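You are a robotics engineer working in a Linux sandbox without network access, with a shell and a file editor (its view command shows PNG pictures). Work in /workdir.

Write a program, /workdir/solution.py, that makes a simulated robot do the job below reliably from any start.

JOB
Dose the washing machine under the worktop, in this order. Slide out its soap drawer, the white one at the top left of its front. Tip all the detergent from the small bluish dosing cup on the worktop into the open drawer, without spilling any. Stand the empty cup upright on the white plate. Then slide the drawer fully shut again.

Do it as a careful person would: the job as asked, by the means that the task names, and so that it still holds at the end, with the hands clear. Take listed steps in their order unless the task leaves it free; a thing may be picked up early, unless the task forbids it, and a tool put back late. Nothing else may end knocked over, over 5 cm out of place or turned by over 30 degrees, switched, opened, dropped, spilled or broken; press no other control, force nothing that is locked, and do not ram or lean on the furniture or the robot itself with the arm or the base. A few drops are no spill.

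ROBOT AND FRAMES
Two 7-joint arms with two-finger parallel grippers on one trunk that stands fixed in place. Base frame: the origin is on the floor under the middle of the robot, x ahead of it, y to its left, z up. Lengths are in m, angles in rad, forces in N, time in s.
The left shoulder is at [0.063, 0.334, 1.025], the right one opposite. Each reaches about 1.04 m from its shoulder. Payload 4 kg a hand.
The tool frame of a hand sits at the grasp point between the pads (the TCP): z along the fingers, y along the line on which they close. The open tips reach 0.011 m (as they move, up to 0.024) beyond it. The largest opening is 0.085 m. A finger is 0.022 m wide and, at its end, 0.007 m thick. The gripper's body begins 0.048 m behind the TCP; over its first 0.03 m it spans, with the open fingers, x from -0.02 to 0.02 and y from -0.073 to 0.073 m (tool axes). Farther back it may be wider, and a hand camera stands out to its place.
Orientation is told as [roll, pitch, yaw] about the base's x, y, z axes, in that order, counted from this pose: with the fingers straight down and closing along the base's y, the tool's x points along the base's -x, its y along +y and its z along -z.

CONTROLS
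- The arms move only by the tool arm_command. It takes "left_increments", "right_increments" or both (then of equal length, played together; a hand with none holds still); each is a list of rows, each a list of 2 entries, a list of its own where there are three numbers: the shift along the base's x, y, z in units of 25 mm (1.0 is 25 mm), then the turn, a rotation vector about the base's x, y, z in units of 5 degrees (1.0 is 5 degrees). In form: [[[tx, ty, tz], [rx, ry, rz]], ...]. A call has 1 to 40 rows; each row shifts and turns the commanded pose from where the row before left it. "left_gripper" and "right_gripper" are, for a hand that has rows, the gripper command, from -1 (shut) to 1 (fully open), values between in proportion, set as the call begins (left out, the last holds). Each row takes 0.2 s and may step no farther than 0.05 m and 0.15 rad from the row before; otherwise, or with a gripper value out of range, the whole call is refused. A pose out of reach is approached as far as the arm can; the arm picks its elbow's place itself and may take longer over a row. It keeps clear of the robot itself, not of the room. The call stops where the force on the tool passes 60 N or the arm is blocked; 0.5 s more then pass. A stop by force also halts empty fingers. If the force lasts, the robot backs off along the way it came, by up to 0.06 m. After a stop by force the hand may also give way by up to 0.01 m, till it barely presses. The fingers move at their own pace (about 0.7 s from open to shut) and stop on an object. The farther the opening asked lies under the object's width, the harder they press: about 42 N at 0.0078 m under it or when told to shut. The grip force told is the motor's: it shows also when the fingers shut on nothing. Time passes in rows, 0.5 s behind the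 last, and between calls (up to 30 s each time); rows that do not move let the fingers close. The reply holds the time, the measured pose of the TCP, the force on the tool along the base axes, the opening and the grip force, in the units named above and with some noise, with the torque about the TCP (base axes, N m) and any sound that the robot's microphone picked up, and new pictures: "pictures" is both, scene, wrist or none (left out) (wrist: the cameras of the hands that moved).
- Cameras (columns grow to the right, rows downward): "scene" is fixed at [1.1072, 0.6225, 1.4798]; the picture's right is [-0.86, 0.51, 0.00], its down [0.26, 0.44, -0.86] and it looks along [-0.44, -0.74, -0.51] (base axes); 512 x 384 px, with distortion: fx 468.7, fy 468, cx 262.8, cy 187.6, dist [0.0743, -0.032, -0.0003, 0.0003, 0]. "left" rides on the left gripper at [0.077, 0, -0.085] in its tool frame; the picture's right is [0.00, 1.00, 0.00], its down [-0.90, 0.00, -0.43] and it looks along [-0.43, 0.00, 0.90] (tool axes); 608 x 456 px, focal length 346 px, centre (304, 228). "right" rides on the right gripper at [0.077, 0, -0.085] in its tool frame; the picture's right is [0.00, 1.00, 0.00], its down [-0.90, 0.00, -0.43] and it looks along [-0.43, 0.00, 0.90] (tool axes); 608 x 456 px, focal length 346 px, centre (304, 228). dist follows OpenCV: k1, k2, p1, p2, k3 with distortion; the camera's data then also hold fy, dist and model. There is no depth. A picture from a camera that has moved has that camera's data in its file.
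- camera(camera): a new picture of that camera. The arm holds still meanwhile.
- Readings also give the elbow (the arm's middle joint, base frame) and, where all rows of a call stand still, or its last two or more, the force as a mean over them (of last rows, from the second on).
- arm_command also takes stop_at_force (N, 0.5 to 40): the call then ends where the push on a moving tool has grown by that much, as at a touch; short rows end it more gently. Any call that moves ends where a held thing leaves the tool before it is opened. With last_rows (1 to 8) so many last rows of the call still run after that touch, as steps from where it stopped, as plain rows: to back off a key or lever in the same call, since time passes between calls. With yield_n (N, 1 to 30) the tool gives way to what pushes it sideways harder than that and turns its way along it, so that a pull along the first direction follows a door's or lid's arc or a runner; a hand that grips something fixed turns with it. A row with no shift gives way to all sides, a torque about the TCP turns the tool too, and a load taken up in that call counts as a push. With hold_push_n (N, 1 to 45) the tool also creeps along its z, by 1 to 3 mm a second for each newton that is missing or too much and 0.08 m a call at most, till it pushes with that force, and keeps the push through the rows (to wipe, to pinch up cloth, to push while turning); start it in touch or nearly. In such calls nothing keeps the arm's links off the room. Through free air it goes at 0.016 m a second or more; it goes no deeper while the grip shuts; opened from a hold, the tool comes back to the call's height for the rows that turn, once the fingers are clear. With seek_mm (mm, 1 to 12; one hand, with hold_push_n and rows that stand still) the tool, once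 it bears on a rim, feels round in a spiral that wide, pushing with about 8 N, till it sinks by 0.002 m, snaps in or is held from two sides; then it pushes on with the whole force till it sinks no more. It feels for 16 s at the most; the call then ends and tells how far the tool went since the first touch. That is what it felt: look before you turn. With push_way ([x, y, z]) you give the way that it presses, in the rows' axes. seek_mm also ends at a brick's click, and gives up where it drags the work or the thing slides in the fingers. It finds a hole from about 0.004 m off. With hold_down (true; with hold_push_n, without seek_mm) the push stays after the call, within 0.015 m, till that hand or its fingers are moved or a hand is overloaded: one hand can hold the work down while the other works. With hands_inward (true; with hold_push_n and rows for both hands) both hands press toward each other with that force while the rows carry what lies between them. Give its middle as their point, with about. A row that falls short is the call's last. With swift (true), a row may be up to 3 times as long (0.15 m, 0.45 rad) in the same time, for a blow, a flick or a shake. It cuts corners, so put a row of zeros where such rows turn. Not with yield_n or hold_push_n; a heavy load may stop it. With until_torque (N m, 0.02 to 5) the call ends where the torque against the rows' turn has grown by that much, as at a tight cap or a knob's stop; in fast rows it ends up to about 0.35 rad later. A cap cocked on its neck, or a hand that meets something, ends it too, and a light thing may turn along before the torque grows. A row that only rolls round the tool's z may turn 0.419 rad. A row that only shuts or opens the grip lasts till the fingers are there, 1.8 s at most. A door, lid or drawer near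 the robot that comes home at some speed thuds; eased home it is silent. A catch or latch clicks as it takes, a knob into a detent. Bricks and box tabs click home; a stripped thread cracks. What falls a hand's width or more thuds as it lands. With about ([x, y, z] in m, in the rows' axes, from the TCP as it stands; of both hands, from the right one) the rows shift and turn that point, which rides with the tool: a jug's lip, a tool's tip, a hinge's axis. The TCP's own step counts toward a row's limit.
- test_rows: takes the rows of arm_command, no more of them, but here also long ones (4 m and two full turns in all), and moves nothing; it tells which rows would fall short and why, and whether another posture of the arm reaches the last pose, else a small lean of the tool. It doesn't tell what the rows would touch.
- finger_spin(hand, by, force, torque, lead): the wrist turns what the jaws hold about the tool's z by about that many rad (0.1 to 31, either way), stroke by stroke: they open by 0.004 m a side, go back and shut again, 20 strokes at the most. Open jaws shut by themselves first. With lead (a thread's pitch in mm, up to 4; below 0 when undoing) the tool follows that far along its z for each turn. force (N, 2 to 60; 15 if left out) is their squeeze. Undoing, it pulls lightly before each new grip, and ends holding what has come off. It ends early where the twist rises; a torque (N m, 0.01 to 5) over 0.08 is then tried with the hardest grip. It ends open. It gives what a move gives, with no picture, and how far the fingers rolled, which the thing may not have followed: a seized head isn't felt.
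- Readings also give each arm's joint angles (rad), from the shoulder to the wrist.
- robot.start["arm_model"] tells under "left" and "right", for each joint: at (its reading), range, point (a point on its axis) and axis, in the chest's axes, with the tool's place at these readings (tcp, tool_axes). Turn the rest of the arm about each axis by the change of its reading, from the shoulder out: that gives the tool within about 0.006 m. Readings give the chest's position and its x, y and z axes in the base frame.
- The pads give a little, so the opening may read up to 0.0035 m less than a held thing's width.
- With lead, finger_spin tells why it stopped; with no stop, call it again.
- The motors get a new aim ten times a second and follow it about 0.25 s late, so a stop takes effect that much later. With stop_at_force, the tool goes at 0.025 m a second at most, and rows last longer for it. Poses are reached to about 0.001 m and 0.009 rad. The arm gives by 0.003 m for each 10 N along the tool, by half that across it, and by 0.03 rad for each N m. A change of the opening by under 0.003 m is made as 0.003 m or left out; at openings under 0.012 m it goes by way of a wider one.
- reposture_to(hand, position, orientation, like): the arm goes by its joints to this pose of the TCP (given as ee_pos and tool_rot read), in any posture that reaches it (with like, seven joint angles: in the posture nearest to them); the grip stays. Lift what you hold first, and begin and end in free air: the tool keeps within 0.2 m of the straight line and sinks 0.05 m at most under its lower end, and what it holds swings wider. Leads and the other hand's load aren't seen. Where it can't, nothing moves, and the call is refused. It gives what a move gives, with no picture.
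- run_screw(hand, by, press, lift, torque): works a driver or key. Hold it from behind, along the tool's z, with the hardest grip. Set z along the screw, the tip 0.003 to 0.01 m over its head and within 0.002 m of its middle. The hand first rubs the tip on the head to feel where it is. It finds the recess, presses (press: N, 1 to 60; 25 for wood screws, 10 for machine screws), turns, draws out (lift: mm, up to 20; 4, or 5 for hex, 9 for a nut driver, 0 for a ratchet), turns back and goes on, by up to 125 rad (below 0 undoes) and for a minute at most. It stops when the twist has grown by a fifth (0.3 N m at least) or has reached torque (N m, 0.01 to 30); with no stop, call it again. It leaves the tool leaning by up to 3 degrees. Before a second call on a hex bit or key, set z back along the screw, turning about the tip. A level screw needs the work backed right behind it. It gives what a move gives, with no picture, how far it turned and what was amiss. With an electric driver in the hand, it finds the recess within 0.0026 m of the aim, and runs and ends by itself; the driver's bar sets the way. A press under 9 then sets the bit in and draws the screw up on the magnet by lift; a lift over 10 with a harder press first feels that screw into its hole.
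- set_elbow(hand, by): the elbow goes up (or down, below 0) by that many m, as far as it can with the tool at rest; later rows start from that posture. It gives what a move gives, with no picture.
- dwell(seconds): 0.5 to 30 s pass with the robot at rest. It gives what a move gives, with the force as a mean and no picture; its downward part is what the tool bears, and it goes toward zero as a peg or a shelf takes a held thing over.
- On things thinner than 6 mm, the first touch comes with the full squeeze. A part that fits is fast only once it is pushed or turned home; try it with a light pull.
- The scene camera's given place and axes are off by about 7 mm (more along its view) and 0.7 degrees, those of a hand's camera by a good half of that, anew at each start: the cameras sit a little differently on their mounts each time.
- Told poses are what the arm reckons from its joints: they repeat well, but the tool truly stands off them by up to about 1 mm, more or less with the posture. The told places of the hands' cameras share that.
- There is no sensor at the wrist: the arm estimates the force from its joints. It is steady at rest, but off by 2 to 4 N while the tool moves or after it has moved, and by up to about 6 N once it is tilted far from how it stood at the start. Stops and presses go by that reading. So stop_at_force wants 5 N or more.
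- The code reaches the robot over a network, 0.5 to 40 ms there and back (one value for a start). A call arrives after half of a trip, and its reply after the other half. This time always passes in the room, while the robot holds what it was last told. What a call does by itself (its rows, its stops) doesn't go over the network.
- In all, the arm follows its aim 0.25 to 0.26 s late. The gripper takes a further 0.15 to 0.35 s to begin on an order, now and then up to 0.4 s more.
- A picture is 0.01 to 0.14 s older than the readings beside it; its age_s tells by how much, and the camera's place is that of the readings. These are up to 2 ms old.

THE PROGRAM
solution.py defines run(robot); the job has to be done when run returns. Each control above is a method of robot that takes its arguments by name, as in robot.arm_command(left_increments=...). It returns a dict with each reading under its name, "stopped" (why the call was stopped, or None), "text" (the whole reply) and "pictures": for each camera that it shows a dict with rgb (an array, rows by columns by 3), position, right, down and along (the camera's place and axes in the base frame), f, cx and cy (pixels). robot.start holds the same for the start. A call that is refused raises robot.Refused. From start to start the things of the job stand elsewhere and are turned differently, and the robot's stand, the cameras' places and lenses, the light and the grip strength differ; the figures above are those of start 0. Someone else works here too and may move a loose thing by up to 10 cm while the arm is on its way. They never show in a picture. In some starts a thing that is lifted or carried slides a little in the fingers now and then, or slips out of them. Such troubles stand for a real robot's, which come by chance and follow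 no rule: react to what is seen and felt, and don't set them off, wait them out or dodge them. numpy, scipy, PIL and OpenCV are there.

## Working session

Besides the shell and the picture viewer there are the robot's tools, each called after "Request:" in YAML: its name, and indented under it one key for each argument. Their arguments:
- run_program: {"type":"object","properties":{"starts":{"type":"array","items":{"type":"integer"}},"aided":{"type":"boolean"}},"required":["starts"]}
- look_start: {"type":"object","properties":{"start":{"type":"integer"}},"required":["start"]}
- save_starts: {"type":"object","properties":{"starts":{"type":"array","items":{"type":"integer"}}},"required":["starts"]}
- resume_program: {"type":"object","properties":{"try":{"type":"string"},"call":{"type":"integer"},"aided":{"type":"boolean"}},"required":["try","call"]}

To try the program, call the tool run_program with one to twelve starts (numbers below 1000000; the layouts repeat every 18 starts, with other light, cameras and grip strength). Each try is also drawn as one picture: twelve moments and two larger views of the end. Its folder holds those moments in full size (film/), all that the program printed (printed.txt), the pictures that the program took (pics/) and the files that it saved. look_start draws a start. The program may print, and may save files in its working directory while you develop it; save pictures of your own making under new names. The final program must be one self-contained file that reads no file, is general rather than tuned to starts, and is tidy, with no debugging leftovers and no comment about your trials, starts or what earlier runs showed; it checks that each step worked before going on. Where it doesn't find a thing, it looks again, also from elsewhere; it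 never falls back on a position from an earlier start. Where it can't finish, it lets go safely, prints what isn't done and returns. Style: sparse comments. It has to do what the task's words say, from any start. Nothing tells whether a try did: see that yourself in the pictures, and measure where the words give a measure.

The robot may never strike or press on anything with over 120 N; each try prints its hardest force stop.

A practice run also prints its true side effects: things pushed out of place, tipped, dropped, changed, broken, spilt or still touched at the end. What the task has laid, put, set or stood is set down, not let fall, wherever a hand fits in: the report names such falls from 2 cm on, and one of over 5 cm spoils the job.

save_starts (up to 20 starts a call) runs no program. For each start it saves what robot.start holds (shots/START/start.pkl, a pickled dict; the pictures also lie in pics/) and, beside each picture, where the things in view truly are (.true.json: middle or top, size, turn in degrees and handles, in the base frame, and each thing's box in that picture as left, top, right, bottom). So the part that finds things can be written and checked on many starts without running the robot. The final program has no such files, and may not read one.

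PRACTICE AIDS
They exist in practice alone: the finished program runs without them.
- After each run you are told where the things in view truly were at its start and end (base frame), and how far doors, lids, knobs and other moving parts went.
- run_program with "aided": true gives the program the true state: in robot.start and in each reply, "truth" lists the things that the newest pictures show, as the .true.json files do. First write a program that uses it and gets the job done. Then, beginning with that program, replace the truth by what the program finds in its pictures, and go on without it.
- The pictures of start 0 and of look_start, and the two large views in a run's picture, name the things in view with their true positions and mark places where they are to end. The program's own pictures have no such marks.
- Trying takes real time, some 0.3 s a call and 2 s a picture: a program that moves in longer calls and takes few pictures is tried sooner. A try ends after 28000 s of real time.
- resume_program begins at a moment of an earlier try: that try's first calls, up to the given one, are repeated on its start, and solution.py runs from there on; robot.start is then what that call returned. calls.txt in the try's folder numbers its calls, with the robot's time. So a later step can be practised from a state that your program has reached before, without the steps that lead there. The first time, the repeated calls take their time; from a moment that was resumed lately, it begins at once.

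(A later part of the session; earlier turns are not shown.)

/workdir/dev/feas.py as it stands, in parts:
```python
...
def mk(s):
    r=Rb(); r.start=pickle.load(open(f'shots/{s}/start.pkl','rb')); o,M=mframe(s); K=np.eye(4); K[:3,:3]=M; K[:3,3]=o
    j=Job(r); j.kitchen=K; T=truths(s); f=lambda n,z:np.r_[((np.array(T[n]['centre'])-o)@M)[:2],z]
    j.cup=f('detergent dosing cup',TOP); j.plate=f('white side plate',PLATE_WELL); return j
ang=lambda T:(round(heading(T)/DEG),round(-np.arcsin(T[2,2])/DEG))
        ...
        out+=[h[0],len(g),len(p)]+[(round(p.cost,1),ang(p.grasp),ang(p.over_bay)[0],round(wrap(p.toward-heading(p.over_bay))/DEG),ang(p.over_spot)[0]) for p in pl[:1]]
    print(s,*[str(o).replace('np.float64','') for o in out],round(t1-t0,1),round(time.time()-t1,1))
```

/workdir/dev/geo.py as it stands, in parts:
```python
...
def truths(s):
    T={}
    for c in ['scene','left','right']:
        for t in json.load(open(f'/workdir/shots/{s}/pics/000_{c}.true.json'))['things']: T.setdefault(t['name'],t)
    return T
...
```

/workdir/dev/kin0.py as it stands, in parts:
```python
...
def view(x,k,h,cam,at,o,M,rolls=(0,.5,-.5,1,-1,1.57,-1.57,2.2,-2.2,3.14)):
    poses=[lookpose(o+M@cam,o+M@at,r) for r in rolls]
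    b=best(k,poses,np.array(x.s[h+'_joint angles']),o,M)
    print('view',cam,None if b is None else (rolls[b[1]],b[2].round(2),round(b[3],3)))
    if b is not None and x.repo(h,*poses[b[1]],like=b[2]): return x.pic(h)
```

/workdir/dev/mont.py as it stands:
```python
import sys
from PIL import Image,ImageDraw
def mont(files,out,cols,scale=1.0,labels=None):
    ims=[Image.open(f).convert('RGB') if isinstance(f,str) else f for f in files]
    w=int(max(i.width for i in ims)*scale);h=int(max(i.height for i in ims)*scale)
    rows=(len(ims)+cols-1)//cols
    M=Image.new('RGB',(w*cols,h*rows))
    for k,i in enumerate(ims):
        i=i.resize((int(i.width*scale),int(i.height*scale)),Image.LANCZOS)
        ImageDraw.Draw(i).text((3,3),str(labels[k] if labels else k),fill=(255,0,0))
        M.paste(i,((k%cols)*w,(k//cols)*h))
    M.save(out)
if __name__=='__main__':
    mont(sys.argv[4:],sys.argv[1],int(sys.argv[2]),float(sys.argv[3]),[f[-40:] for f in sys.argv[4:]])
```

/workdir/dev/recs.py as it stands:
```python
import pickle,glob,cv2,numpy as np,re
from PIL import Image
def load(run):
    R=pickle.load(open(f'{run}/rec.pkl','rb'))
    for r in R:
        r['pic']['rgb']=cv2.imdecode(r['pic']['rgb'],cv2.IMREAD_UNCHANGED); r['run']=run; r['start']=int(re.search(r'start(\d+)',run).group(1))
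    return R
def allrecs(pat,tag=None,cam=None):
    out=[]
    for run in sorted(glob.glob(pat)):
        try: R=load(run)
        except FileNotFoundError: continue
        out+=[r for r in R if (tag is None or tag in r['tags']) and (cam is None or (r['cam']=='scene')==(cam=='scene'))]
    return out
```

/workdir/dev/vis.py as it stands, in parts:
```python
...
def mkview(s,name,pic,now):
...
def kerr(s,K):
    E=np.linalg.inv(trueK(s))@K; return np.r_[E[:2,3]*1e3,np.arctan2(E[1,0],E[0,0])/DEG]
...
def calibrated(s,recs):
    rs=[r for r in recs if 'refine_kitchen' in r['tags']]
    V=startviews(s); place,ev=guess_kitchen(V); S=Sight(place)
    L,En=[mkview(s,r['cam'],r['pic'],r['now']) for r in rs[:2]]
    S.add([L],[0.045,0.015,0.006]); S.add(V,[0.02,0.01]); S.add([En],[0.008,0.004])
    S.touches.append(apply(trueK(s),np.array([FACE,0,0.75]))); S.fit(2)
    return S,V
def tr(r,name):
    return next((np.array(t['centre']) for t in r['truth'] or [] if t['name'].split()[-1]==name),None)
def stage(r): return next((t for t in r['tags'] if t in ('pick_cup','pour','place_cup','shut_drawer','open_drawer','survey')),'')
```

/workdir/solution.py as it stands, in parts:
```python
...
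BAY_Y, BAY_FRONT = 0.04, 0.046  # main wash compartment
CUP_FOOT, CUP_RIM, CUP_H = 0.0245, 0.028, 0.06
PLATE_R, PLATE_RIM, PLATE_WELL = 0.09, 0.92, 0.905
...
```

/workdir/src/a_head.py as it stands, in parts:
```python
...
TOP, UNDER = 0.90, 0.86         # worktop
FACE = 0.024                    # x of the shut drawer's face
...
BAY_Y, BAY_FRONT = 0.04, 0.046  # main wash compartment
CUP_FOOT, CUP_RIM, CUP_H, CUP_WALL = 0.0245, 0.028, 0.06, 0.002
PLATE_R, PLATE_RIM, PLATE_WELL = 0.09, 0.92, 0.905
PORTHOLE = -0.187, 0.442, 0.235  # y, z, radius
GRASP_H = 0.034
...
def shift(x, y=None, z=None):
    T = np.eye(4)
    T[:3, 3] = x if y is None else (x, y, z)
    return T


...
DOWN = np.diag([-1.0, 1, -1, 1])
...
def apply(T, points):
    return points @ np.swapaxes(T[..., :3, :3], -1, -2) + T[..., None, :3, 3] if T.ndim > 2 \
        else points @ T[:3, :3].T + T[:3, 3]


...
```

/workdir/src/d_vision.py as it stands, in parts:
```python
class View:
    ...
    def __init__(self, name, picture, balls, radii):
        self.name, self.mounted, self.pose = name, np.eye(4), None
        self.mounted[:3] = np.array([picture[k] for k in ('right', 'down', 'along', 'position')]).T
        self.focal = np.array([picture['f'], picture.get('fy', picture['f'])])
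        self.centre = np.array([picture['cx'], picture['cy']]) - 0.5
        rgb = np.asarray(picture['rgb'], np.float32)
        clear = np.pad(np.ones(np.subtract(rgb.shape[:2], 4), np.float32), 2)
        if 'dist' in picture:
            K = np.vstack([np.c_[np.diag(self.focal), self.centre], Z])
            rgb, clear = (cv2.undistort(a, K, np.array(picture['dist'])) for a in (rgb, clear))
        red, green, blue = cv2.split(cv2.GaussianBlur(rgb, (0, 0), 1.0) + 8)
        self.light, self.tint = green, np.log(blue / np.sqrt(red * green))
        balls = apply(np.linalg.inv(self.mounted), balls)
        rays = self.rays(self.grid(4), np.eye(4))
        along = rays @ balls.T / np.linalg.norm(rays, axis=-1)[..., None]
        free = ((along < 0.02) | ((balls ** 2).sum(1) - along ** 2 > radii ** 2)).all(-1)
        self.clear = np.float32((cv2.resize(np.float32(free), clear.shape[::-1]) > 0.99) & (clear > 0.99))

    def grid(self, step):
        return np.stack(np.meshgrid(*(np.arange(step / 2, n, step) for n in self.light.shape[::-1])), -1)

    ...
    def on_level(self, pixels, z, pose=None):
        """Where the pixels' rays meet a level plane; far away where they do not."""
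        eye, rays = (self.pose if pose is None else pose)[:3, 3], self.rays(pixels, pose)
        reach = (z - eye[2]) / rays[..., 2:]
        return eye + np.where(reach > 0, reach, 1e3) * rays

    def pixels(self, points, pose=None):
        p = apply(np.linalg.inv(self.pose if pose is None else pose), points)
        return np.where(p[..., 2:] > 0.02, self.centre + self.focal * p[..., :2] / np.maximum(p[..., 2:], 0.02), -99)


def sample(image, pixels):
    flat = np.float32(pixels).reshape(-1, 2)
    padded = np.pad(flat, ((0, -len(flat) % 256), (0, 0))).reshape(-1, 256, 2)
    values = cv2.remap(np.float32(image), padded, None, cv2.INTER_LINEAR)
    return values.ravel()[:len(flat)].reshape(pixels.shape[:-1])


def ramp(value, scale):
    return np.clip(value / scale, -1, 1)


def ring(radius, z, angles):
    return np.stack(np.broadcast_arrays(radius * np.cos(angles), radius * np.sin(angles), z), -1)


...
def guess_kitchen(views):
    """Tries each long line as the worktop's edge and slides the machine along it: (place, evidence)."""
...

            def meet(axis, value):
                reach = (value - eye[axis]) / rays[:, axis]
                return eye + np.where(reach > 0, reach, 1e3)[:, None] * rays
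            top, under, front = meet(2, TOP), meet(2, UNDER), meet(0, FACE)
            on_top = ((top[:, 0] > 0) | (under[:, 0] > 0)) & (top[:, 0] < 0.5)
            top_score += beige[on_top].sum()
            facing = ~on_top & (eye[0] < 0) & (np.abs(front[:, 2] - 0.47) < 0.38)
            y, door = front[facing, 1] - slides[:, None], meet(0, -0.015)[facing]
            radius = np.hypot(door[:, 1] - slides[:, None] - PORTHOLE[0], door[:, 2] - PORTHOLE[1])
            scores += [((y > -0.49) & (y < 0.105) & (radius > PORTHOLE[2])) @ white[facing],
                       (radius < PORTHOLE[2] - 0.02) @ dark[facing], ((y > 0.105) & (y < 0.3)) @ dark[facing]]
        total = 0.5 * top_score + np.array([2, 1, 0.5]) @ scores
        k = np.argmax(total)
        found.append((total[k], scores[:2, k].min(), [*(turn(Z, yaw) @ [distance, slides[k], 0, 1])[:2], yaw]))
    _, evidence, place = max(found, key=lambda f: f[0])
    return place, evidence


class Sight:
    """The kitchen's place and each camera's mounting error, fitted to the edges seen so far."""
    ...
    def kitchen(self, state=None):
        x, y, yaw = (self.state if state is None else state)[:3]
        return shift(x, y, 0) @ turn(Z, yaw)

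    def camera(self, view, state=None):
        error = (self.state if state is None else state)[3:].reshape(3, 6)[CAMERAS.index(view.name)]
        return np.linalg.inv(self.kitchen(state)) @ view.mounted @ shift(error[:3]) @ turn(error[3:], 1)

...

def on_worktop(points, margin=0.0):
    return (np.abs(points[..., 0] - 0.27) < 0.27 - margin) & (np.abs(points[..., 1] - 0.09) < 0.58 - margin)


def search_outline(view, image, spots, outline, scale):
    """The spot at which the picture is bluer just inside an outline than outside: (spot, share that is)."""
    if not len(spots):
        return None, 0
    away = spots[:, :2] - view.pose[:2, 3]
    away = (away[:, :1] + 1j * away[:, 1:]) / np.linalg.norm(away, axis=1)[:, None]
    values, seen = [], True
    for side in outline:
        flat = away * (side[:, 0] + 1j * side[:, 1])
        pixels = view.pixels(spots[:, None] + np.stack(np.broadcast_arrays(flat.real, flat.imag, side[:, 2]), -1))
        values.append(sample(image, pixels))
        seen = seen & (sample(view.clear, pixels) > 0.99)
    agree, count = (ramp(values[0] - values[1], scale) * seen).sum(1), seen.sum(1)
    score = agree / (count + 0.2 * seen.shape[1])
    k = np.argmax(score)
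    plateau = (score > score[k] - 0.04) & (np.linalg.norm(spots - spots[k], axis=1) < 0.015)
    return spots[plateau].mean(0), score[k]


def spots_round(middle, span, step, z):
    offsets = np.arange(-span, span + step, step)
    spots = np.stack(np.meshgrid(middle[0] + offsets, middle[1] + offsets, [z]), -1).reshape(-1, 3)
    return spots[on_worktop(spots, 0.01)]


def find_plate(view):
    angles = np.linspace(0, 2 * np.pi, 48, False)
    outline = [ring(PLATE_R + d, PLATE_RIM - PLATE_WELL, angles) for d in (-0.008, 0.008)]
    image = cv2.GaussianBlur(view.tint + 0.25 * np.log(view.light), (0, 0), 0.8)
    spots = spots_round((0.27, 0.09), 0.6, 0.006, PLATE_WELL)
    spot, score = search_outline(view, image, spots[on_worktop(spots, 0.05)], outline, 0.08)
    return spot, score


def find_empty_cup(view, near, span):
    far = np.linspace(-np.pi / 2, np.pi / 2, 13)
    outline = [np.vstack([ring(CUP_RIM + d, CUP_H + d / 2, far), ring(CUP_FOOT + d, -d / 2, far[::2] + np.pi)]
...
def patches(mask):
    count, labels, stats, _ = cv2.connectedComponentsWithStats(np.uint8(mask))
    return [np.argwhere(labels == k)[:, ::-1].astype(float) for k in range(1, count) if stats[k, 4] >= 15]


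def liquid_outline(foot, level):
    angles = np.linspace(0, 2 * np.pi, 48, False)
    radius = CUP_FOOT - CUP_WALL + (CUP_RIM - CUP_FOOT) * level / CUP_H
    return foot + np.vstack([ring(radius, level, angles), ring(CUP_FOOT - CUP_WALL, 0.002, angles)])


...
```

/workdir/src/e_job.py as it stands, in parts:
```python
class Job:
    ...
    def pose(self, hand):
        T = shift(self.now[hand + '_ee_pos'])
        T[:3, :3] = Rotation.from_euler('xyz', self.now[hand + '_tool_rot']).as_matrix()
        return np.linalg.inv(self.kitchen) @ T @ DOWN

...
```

```bash
cd /workdir && python3 - <<'E'
p='/workdir/src/d_vision.py'; s=open(p).read()
s+='''

def find_surface(view, foot):
    """The middle of the detergent's surface in a held cup that stands near `foot`; None if it is empty."""
    cup = cv2.convexHull(np.int32(view.pixels(np.vstack([liquid_outline(foot - 0.02 * Z, 0.08)]))))
    inside = cv2.fillConvexPoly(np.zeros(view.tint.shape, np.uint8), cup, 1) > 0
    deep = cv2.morphologyEx(np.uint8(inside & (view.tint > 0.22)), cv2.MORPH_OPEN, np.ones((7, 7)))
    patch = max(patches(deep), key=len, default=[])
    if len(patch) < 2500:
        return None
    ways = ring(1, 0, np.linspace(-np.pi, 0, 13))[:, :2]
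    reach, rim = (patch @ ways.T).max(0), ring(CUP_FOOT, 0, np.linspace(0, 2 * np.pi, 60))
    fit = least_squares(lambda x: (view.pixels(x + rim) @ ways.T).max(0) - reach, foot + GRASP_H * Z,
                        loss='soft_l1', x_scale=0.01)
    return fit.x, np.abs(fit.fun).mean(), len(patch)
'''
open(p,'w').write(s)
E
cat > /tmp/t6.py <<'E'
exec(open('/workdir/dev/vis.py').read())
import glob
def tool(r,inv):
    h=r['cam']; T=shift(r['now'][h+'_ee_pos']); T[:3,:3]=Rotation.from_euler('xyz',r['now'][h+'_tool_rot']).as_matrix(); return inv@T@DOWN
for run in sorted(glob.glob('/workdir/runs/00[89]*')):
    R=load(run); s=R[0]['start']; S,V=calibrated(s,R); inv=np.linalg.inv(S.kitchen()); T=truths(s)
    plate=apply(inv,np.array(T['white side plate']['centre']))
    out=[s]
    P=[r for r in R if stage(r)=='place_cup']; H=[r for r in R if stage(r)=='pick_cup' and r['cam']!='scene'][:1]
    for r,v in [(None,V[0])]+[(r,mkview(s,r['cam'],r['pic'],r['now'])) for r in H+P]:
        v.pose=S.camera(v); t=time.time(); p,sc=find_plate(v); dt=time.time()-t
        out+=['|',v.name[0],((p-plate)[:2]*1e3).round().astype(int),'%.2f'%sc]
    if len(P)==5:
        p,sc=find_empty_cup(v,p,0.07); out+=['cup',(p-apply(inv,tr(r,'cup')))[:2]*1e3,'%.2f'%sc]
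    print(*out)
    out=[]
    for r in [r for r in R if stage(r)=='pour'][:2]+[r for r in P if r['cam']!='scene'][1:2]:
        v=mkview(s,r['cam'],r['pic'],r['now']); v.pose=S.camera(v); Tl=tool(r,inv); f=find_surface(v,(Tl@r['held'][1])[:3,3])
        out+=[None] if f is None else ['|',(f[0]-apply(inv,tr(r,'cup')))@Tl[:3,:3]*1e3,'%.1f'%f[1],f[2]]
    print('      ',*out)
E
python3 /tmp/t6.py
```

```text
10 | s [-1  9] 0.83 | l [-9 -9] 0.78
       | [-5.7 -0.9  7.4] 0.5 14030 | [-3.1 -2.   3.7] 0.6 13183
11 | s [-3  7] 0.83 | l [-7 -7] 0.83
       | [2.2 2.4 0.8] 0.3 14807 | [ 2.9  2.2 -0.6] 0.5 14457
2 | s [ 0 -7] 0.83 | l [ -97 -654] 0.27 | l [ -39 -788] 0.17 | s [ 0 -7] 0.83 | l [321 232] 0.58 | s [-2 -8] 0.76 | l [3 1] 0.76 cup [1.5 1.9] 0.71
       | [-2.  -2.   4.4] 0.3 14378 | [-0.3 -1.7  2. ] 0.5 14727 None
3 | s [-2  0] 0.83 | r [-209 -478] 0.26
       | [-5.6 -1.7 11.1] 0.8 11723 | [-3.8 -2.   7.9] 1.1 10357
4 | s [-1 -5] 0.83 | r [ 104 -386] 0.25 | r [-7 -5] 0.83 | s [-1 -5] 0.83 | r [ 2 -2] 0.65 | s [-1 -5] 0.77 | r [-1  1] 0.81 cup [1.5 5.5] 0.64
       | [ 1.2 -2.1  5. ] 0.3 12698 | [ 3.8 -2.   1.4] 0.6 12584 None
9 | s [-2 -5] 0.83 | l [  -4 -480] 0.21
       | [-3.8 -0.3  5. ] 0.6 12640 | [ 2.4 -0.6 -1.9] 0.9 12542
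0 | s [-6 27] 0.83 | l [252 165] 0.64 | l [-10  -6] 0.68 | s [-6 27] 0.83 | l [243 307] 0.64 | s [-6 27] 0.79 | l [3 0] 0.79 cup [ 4.4 -0.2] 0.66
       | [-4.2  0.3 11.4] 0.5 12626 | [1.1 0.7 4.1] 0.4 13022 None
1 | s [-2 12] 0.83 | l [-3 -2] 0.83 | l [-6 -1] 0.83 | s [-2 12] 0.83
       | [-1.5 -1.5 11. ] 0.4 11369 | [ 1.7 -2.   5.8] 0.5 11561
12 | s [-10   6] 0.83 | l [  -7 -562] 0.22 | l [  -4 -814] 0.15 | s [-9  4] 0.83 | l [2 3] 0.53 | s [-10   4] 0.68 | l [5 0] 0.77 cup [ 7.4 -0. ] 0.70
       | [ 2.2 -1.1  4.9] 0.2 14761 | [ 3.5 -1.1  2.9] 0.4 15055 None
13 | s [0 1] 0.83 | r [ 45 -72] 0.23 | r [-6 -8] 0.48 | s [0 2] 0.83 | r [275 270] 0.60 | s [-1 -2] 0.78 | r [ 3 -1] 0.80 cup [ 3.6 -1. ] 0.72
       | [-6.1  0.1  6.8] 0.2 10907 | [-4.2  0.2  3.1] 0.3 10869 None
14 | s [-4 10] 0.83 | l [-5 -2] 0.64 | l [-8 -3] 0.83 | s [-4 10] 0.83 | l [289 327] 0.56 | s [-7  7] 0.79 | l [-5 -2] 0.80 cup [0.8 0.5] 0.68
       | [-5.1  0.   7.4] 0.4 12539 | [-1.6  0.1  0.8] 0.6 12866 None
15 | s [28  5] 0.83 | l [ -92 -260] 0.24 | l [-9 -3] 0.61 | s [27  6] 0.83 | l [2 2] 0.65 | s [36  1] 0.61 | l [0 3] 0.80 cup [1.6 0.8] 0.74
       | [-1.2 -2.5  3.8] 0.3 15796 | [-0.8 -1.3  2.8] 0.5 15674 None
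16 | s [-3 16] 0.83 | l [ 0 -5] 0.38 | l [-1 -1] 0.76 | s [-3 16] 0.81 | l [387 505] 0.53 | s [-3 13] 0.77 | l [ 3 -2] 0.80 cup [-0.6  1.9] 0.74
       | [-1.6 -0.8  4. ] 0.3 13827 | [ 0.5 -1.2  0.8] 0.6 13703 None
17 | s [ -2 -21] 0.83 | r [270 -11] 0.55 | r [-162 -266] 0.12 | s [ -3 -23] 0.83 | r [0 4] 0.56 | s [ -3 -21] 0.79 | r [0 1] 0.79 cup [1.9 0.5] 0.66
       | [-8.9 -1.1 10. ] 0.3 12913 | [-6.5 -0.9  4.9] 0.2 13132 None
5 | s [ -6 -15] 0.83 | r [231  77] 0.62 | r [231  77] 0.53 | s [ -5 -14] 0.83 | r [-1 -3] 0.53 | s [ -6 -14] 0.77 | r [2 0] 0.78 cup [ 3.1 -2. ] 0.65
       | [0.6 2.7 5. ] 0.6 13491 | [ 3.1  1.9 -0.4] 0.6 13801 None
6 | s [ 0 11] 0.83 | r [  82 -417] 0.24 | r [-3 -2] 0.81 | s [1 9] 0.83 | r [262 339] 0.64 | s [-2  8] 0.77 | r [4 0] 0.76 cup [ 6.4 -0.7] 0.67
       | [-3.3  0.6  8.7] 0.2 10526 | [-1.8  0.1  4.4] 0.4 10957 None
7 | s [-3  2] 0.83 | l [ -56 -369] 0.24 | l [-6 -1] 0.83 | s [-4  3] 0.83 | l [ 1 -2] 0.56 | s [-4  1] 0.76 | l [ 3 -1] 0.80 cup [4.2 0.3] 0.70
       | [ 2.7 -0.3  2.9] 0.4 13763 | [ 4.1 -0.5 -0.2] 0.3 13975 None
8 | s [-6  6] 0.83 | l [ 223 -519] 0.20 | l [-11  -3] 0.83 | s [-8  6] 0.83 | l [1 3] 0.69 | s [-8  6] 0.77 | l [-5  1] 0.72 cup [-2.1  1.9] 0.56
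       | [-8.5 -2.8  6.5] 0.4 13049 | [-6.9 -3.1  4.5] 0.5 13139 None
```

```bash
cd /workdir && python3 - <<'E'
p='/workdir/src/d_vision.py'; s=open(p).read()
a=s.index("def on_worktop(")
s=s[:a]+'''def on_worktop(points, margin=0.0):
    return (np.abs(points[..., 0] - 0.275) < 0.27 - margin) & (np.abs(points[..., 1] - 0.09) < 0.58 - margin)


def against_worktop(view):
    """The pixels that have the worktop behind them, and the picture's tint and light relative to it."""
    bare = on_worktop(view.on_level(view.grid(1) - 0.5, TOP), 0.008) & (view.clear > 0)
    usual = bare if bare.any() else ...
    return bare, view.tint - np.median(view.tint[usual]), view.light / np.median(view.light[usual])


def patches(mask):
    count, labels, stats, _ = cv2.connectedComponentsWithStats(np.uint8(mask))
    return [np.argwhere(labels == k)[:, ::-1].astype(float) for k in range(1, count) if stats[k, 4] >= 15]


def spots_round(middle, span, step):
    offsets = np.arange(-span, span + step, step)
    spots = np.stack(np.meshgrid(middle[0] + offsets, middle[1] + offsets, middle[2]), -1).reshape(-1, 3)
    return spots[on_worktop(spots, 0.01)]


def match_outline(view, image, spots, outline, scale):
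    """The spot at which the image is most plainly higher inside an outline than outside: (score, spot)."""
    spots = spots[sample(np.ones_like(image), view.pixels(spots)) > 0]
    if not len(spots):
        return 0, None
    away = (spots[:, :2] - view.pose[:2, 3]) @ [[1], [1j]]
    values, seen = [], True
    for side in outline:
        flat = away / np.abs(away) * (side[:, :2] @ [1, 1j])
        pixels = view.pixels(spots[:, None] + np.stack(np.broadcast_arrays(flat.real, flat.imag, side[:, 2]), -1))
        values.append(sample(image, pixels))
        seen = seen & (sample(view.clear, pixels) > 0.99)
    score = (ramp(values[0] - values[1], scale) * seen).sum(1) / (seen.sum(1) + 0.2 * seen.shape[1])
    k = np.argmax(score)
    return score[k], spots[(score > score[k] - 0.04) & (np.linalg.norm(spots - spots[k], axis=1) < 0.015)].mean(0)


def find_plate(view):
    _, bluer, light = against_worktop(view)
    pale = cv2.GaussianBlur(np.minimum(bluer + 0.25 * np.log(light), light - 0.65), (0, 0), 0.8)
    angles = np.linspace(0, 2 * np.pi, 48, False)
    outline = [ring(PLATE_R + d, PLATE_RIM - PLATE_WELL, angles) for d in (-0.008, 0.008)]
    spots = spots_round((0.275, 0.09, PLATE_WELL), 0.6, 0.006)
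    return match_outline(view, pale, spots[on_worktop(spots, 0.04) & (spots[:, 0] < 0.46)], outline, 0.08)


def find_glass(view, near, span):
    """The upright cup by its faint blue outline, which shows only from close by."""
    far, sides = np.linspace(-np.pi / 2, np.pi / 2, 13), np.array([1, -1]) * np.pi / 2
    outline = [np.vstack([ring(CUP_RIM + d, CUP_H + d / 2, far), ring(CUP_FOOT + d, -d / 2, far[::2] + np.pi)]
                         + [ring(CUP_FOOT + d + h * (CUP_RIM - CUP_FOOT), h * CUP_H, sides)
                            for h in np.linspace(0.1, 0.9, 7)]) for d in (-0.003, 0.003)]
    return match_outline(view, cv2.GaussianBlur(view.tint, (0, 0), 1.5), spots_round(near, span, 0.002), outline, 0.03)


def find_detergent(view):
    """The foot of the full cup, from a dark blue patch of the right size that stands free on the worktop."""
    bare, bluer, light = against_worktop(view)
    angles, found = np.linspace(0, 2 * np.pi, 24, False), [(0, None)]
    ways = ring(1, 0, angles)[:, :2]
    for patch in patches(bare & (bluer > 0.17) & (light < 0.85)):
        foot = view.on_level(patch.mean(0), TOP + 0.02) - 0.02 * Z
        body = view.pixels(foot + ring(CUP_FOOT, np.array([[0], [0.035]]), angles).reshape(-1, 3))
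        size = len(patch) / max(cv2.contourArea(cv2.convexHull(np.float32(body))), 1)
        free = sample(bare, patch[np.argmax(patch @ ways.T, 0)] + 2 * ways).mean()
        depth = np.percentile(sample(bluer, patch), 85)
        if 0.25 < size < 1.5 and free > 0.4 and depth > 0.27 and cv2.contourArea(
                cv2.convexHull(np.float32(patch))) < 1.3 * len(patch):
            found.append((depth * free, foot))
    return max(found, key=lambda f: f[0])


def find_level(view, foot):
    """How far above `foot` the detergent's surface is in the held cup; None if the cup shows none."""
    angles = np.linspace(0, 2 * np.pi, 60)
    cup = view.pixels(foot + ring(CUP_RIM, np.array([[-0.02], [CUP_H]]), angles).reshape(-1, 3))
    inside = cv2.fillConvexPoly(np.zeros(view.tint.shape, np.uint8), cv2.convexHull(np.int32(cup)), 1)
    deep = cv2.morphologyEx(np.uint8(inside & (view.tint > 0.22)), cv2.MORPH_OPEN, np.ones((7, 7)))
    patch = max(patches(deep), key=len, default=[])
    if len(patch) < 2000:
        return None
    ways = ring(1, 0, np.linspace(-np.pi, 0, 13))[:, :2]

    def misses(x):
        surface = view.pixels(foot + x[0] * view.pose[:3, 0] + ring(x[1], x[2], angles))
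        return (surface @ ways.T).max(0) - (patch @ ways.T).max(0)
    return least_squares(misses, [0, CUP_FOOT, GRASP_H], loss='soft_l1', x_scale=0.01).x[2]
'''
old=s[s.index("            y, door = front[facing"):s.index("        total = 0.5")]
new='''            y, side, door = (p[facing, 1] - slides[:, None] for p in (front, meet(0, FACE + 0.06), meet(0, -0.015)))
            radius = np.hypot(door - PORTHOLE[0], meet(0, -0.015)[facing, 2] - PORTHOLE[1])
            beyond = np.minimum(y, side) > 0.108
            scores += [((y > -0.49) & ~beyond & (radius > PORTHOLE[2])) @ white[facing],
                       (radius < PORTHOLE[2] - 0.02) @ dark[facing], (beyond & (y < 0.3)) @ dark[facing]]
'''
s=s.replace(old,new)
open(p,'w').write(s)
p='/workdir/src/a_head.py'; s=open(p).read()
s=s.replace("CUP_FOOT, CUP_RIM, CUP_H, CUP_WALL = 0.0245, 0.028, 0.06, 0.002","CUP_FOOT, CUP_RIM, CUP_H = 0.0245, 0.028, 0.06")
open(p,'w').write(s)
E
cat > /tmp/t6.py <<'E'
exec(open('/workdir/dev/vis.py').read())
import glob
def tool(r,inv):
    h=r['cam']; T=shift(r['now'][h+'_ee_pos']); T[:3,:3]=Rotation.from_euler('xyz',r['now'][h+'_tool_rot']).as_matrix(); return inv@T@DOWN
st={k:[] for k in ['plate+','plate-','blob+','blob-','blobmiss','glass-','level','coarse']}
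for run in sorted(glob.glob('/workdir/runs/00[89]*')):
    R=load(run); s=R[0]['start']; S,V=calibrated(s,R); inv=np.linalg.inv(S.kitchen()); T=truths(s)
    st['coarse'].append(kerr(s,Sight(guess_kitchen(V)[0]).kitchen()))
    plate=apply(inv,np.array(T['white side plate']['centre'])); cup=apply(inv,np.array(T['detergent dosing cup']['centre'])); lv=[]
    for r,v in [(None,v) for v in V]+[(r,mkview(s,r['cam'],r['pic'],r['now'])) for r in R]:
        v.pose=S.camera(v); sc,p=find_plate(v); g=stage(r) if r else 'start'
        if p is not None:
            e=np.linalg.norm((p-plate)[:2]); st['plate+' if e<0.05 else 'plate-'].append((round(sc,2),s,g[:4],v.name[0],round(e*1e3)))
        if g in ('start','open_drawer','pick_cup'):
            sc,p=find_detergent(v)
            if p is not None:
                e=np.linalg.norm((p-cup)[:2]); st['blob+' if e<0.06 else 'blob-'].append((round(e*1e3),s,g[:4],v.name[0],round(sc,2)))
            elif v.name=='scene' or g=='pick_cup': st['blobmiss'].append((s,g,v.name[0]))
        elif v.name=='scene':
            sc,p=find_detergent(v)
            if p is not None: st['blob-'].append((s,g,sc))
        if g=='pick_cup' and v.name!='scene':
            for d in ([0.09,0,0],[0,0.09,0],[0,-0.09,0]): st['glass-'].append(round(find_glass(v,np.r_[cup[:2],TOP]+d,0.03)[0],2))
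        if r and r['held'] and v.name!='scene' and tr(r,'cup') is not None:
            foot=(tool(r,inv)@r['held'][1])
            if foot[2,2]>0.9:
                l=find_level(v,foot[:3,3]); lv.append(None if l is None else round((l+foot[2,3]-apply(inv,tr(r,'cup'))[2]+0.03)*1e3,1))
    st['level'].append((s,lv))
P=lambda *a: print(*[str(x).replace('np.float64','').replace('np.float32','').replace("'",'') for x in a])
P('coarse',np.abs(st['coarse']).max(0))
P('plate+ low',sorted(st['plate+'])[:25]); P('plate+ err',sorted([x for x in st['plate+'] if x[3]!='s' and x[0]>.45],key=lambda x:-x[4])[:8]); P('plate-',sorted(st['plate-'])[::-1][:12]); P('blob+',sorted(st['blob+'])[::-1][:12]); P('blob-',st['blob-'],st['blobmiss']); P('glass-',sorted(st['glass-'])[-8:]); P(st['level'])
E
python3 /tmp/t6.py
```

```text
coarse [14.5 15.1  1.8]
plate+ low [((0.38), 2, star, l, 21), ((0.38), 13, star, r, 13), ((0.42), 13, plac, r, 7), ((0.42), 15, open, r, 45), ((0.43), 4, shut, r, 45), ((0.45), 14, plac, l, 7), ((0.45), 16, open, l, 9), ((0.48), 2, plac, l, 0), ((0.51), 5, plac, r, 4), ((0.56), 0, plac, l, 4), ((0.56), 6, star, r, 13), ((0.56), 7, plac, l, 2), ((0.56), 12, star, l, 12), ((0.56), 13, pick, s, 10), ((0.56), 16, plac, l, 6), ((0.56), 17, plac, r, 5), ((0.57), 12, plac, l, 5), ((0.58), 6, plac, r, 9), ((0.58), 16, open, l, 42), ((0.61), 13, pick, s, 7), ((0.61), 14, shut, l, 37), ((0.61), 14, star, l, 13), ((0.61), 15, plac, s, 36), ((0.61), 15, shut, r, 19), ((0.62), 14, pick, l, 6)]
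plate+ err [((0.58), 16, open, l, 42), ((0.61), 14, shut, l, 37), ((0.61), 15, shut, r, 19), ((0.71), 16, shut, l, 18), ((0.74), 10, pick, l, 17), ((0.83), 10, pour, l, 14), ((0.83), 3, pour, r, 14), ((0.83), 11, pour, l, 13)]
plate- [((0.54), 0, shut, r, 51), ((0.5), 3, open, r, 198), ((0.49), 15, open, r, 123), ((0.49), 14, open, r, 52), ((0.48), 12, shut, r, 83), ((0.48), 2, open, r, 316), ((0.47), 12, open, r, 359), ((0.47), 11, open, r, 85), ((0.47), 2, shut, r, 102), ((0.46), 17, shut, r, 214), ((0.46), 4, open, r, 137), ((0.44), 7, open, r, 54)]
blob+ [(59, 11, open, r, (0.26)), (53, 10, open, r, (0.26)), (51, 5, open, r, (0.28)), (39, 15, star, s, (0.35)), (38, 15, pick, s, (0.29)), (37, 15, pick, s, (0.26)), (36, 0, pick, s, (0.33)), (35, 0, star, s, (0.39)), (35, 0, pick, s, (0.39)), (31, 6, pick, s, (0.29)), (26, 6, star, s, (0.37)), (25, 5, star, r, (0.29))]
blob- [(2, place_cup, (0.15468639)), (88, 12, open, r, (0.27)), (122, 13, open, r, (0.29)), (121, 17, open, r, (0.23))] [(2, pick_cup, s), (3, pick_cup, s), (3, pick_cup, s), (9, pick_cup, s), (12, pick_cup, s), (12, pick_cup, s), (6, pick_cup, s), (7, pick_cup, s)]
glass- [(0.23), (0.24), (0.24), (0.25), (0.26), (0.26), (0.29), (0.3)]
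[(10, [(31.4), (29.6)]), (11, [(34.9), (35.1)]), (2, [(33.4), (32.6), (-198.1), (-203.0), None]), (3, [(37.9), (37.5)]), (4, [(40.3), (38.5), (-217.3), (-224.3), None]), (9, [(32.9), (33.0)]), (0, [(40.6), (38.3), (-203.8), (-203.6), None]), (1, [(41.0), (38.3), (-155.9), (-155.1)]), (12, [(40.8), (40.3), (-136.9), (-141.8), None]), (13, [(32.9), (31.2), (-182.3), (-181.8), None]), (14, [(31.7), (27.8), None, None, None]), (15, [(32.8), (33.6), (-495.6), (-489.8), None]), (16, [(33.0), (32.4), None, None, None]), (17, [(31.4), (28.0), None, None, None]), (5, [(39.5), (36.6), (-195.5), None, None]), (6, [(38.4), (36.7), (-171.9), (-175.6), None]), (7, [(39.6), (38.4), (-184.5), (-183.2), None]), (8, [(24.0), (23.2), None, None, None])]
```

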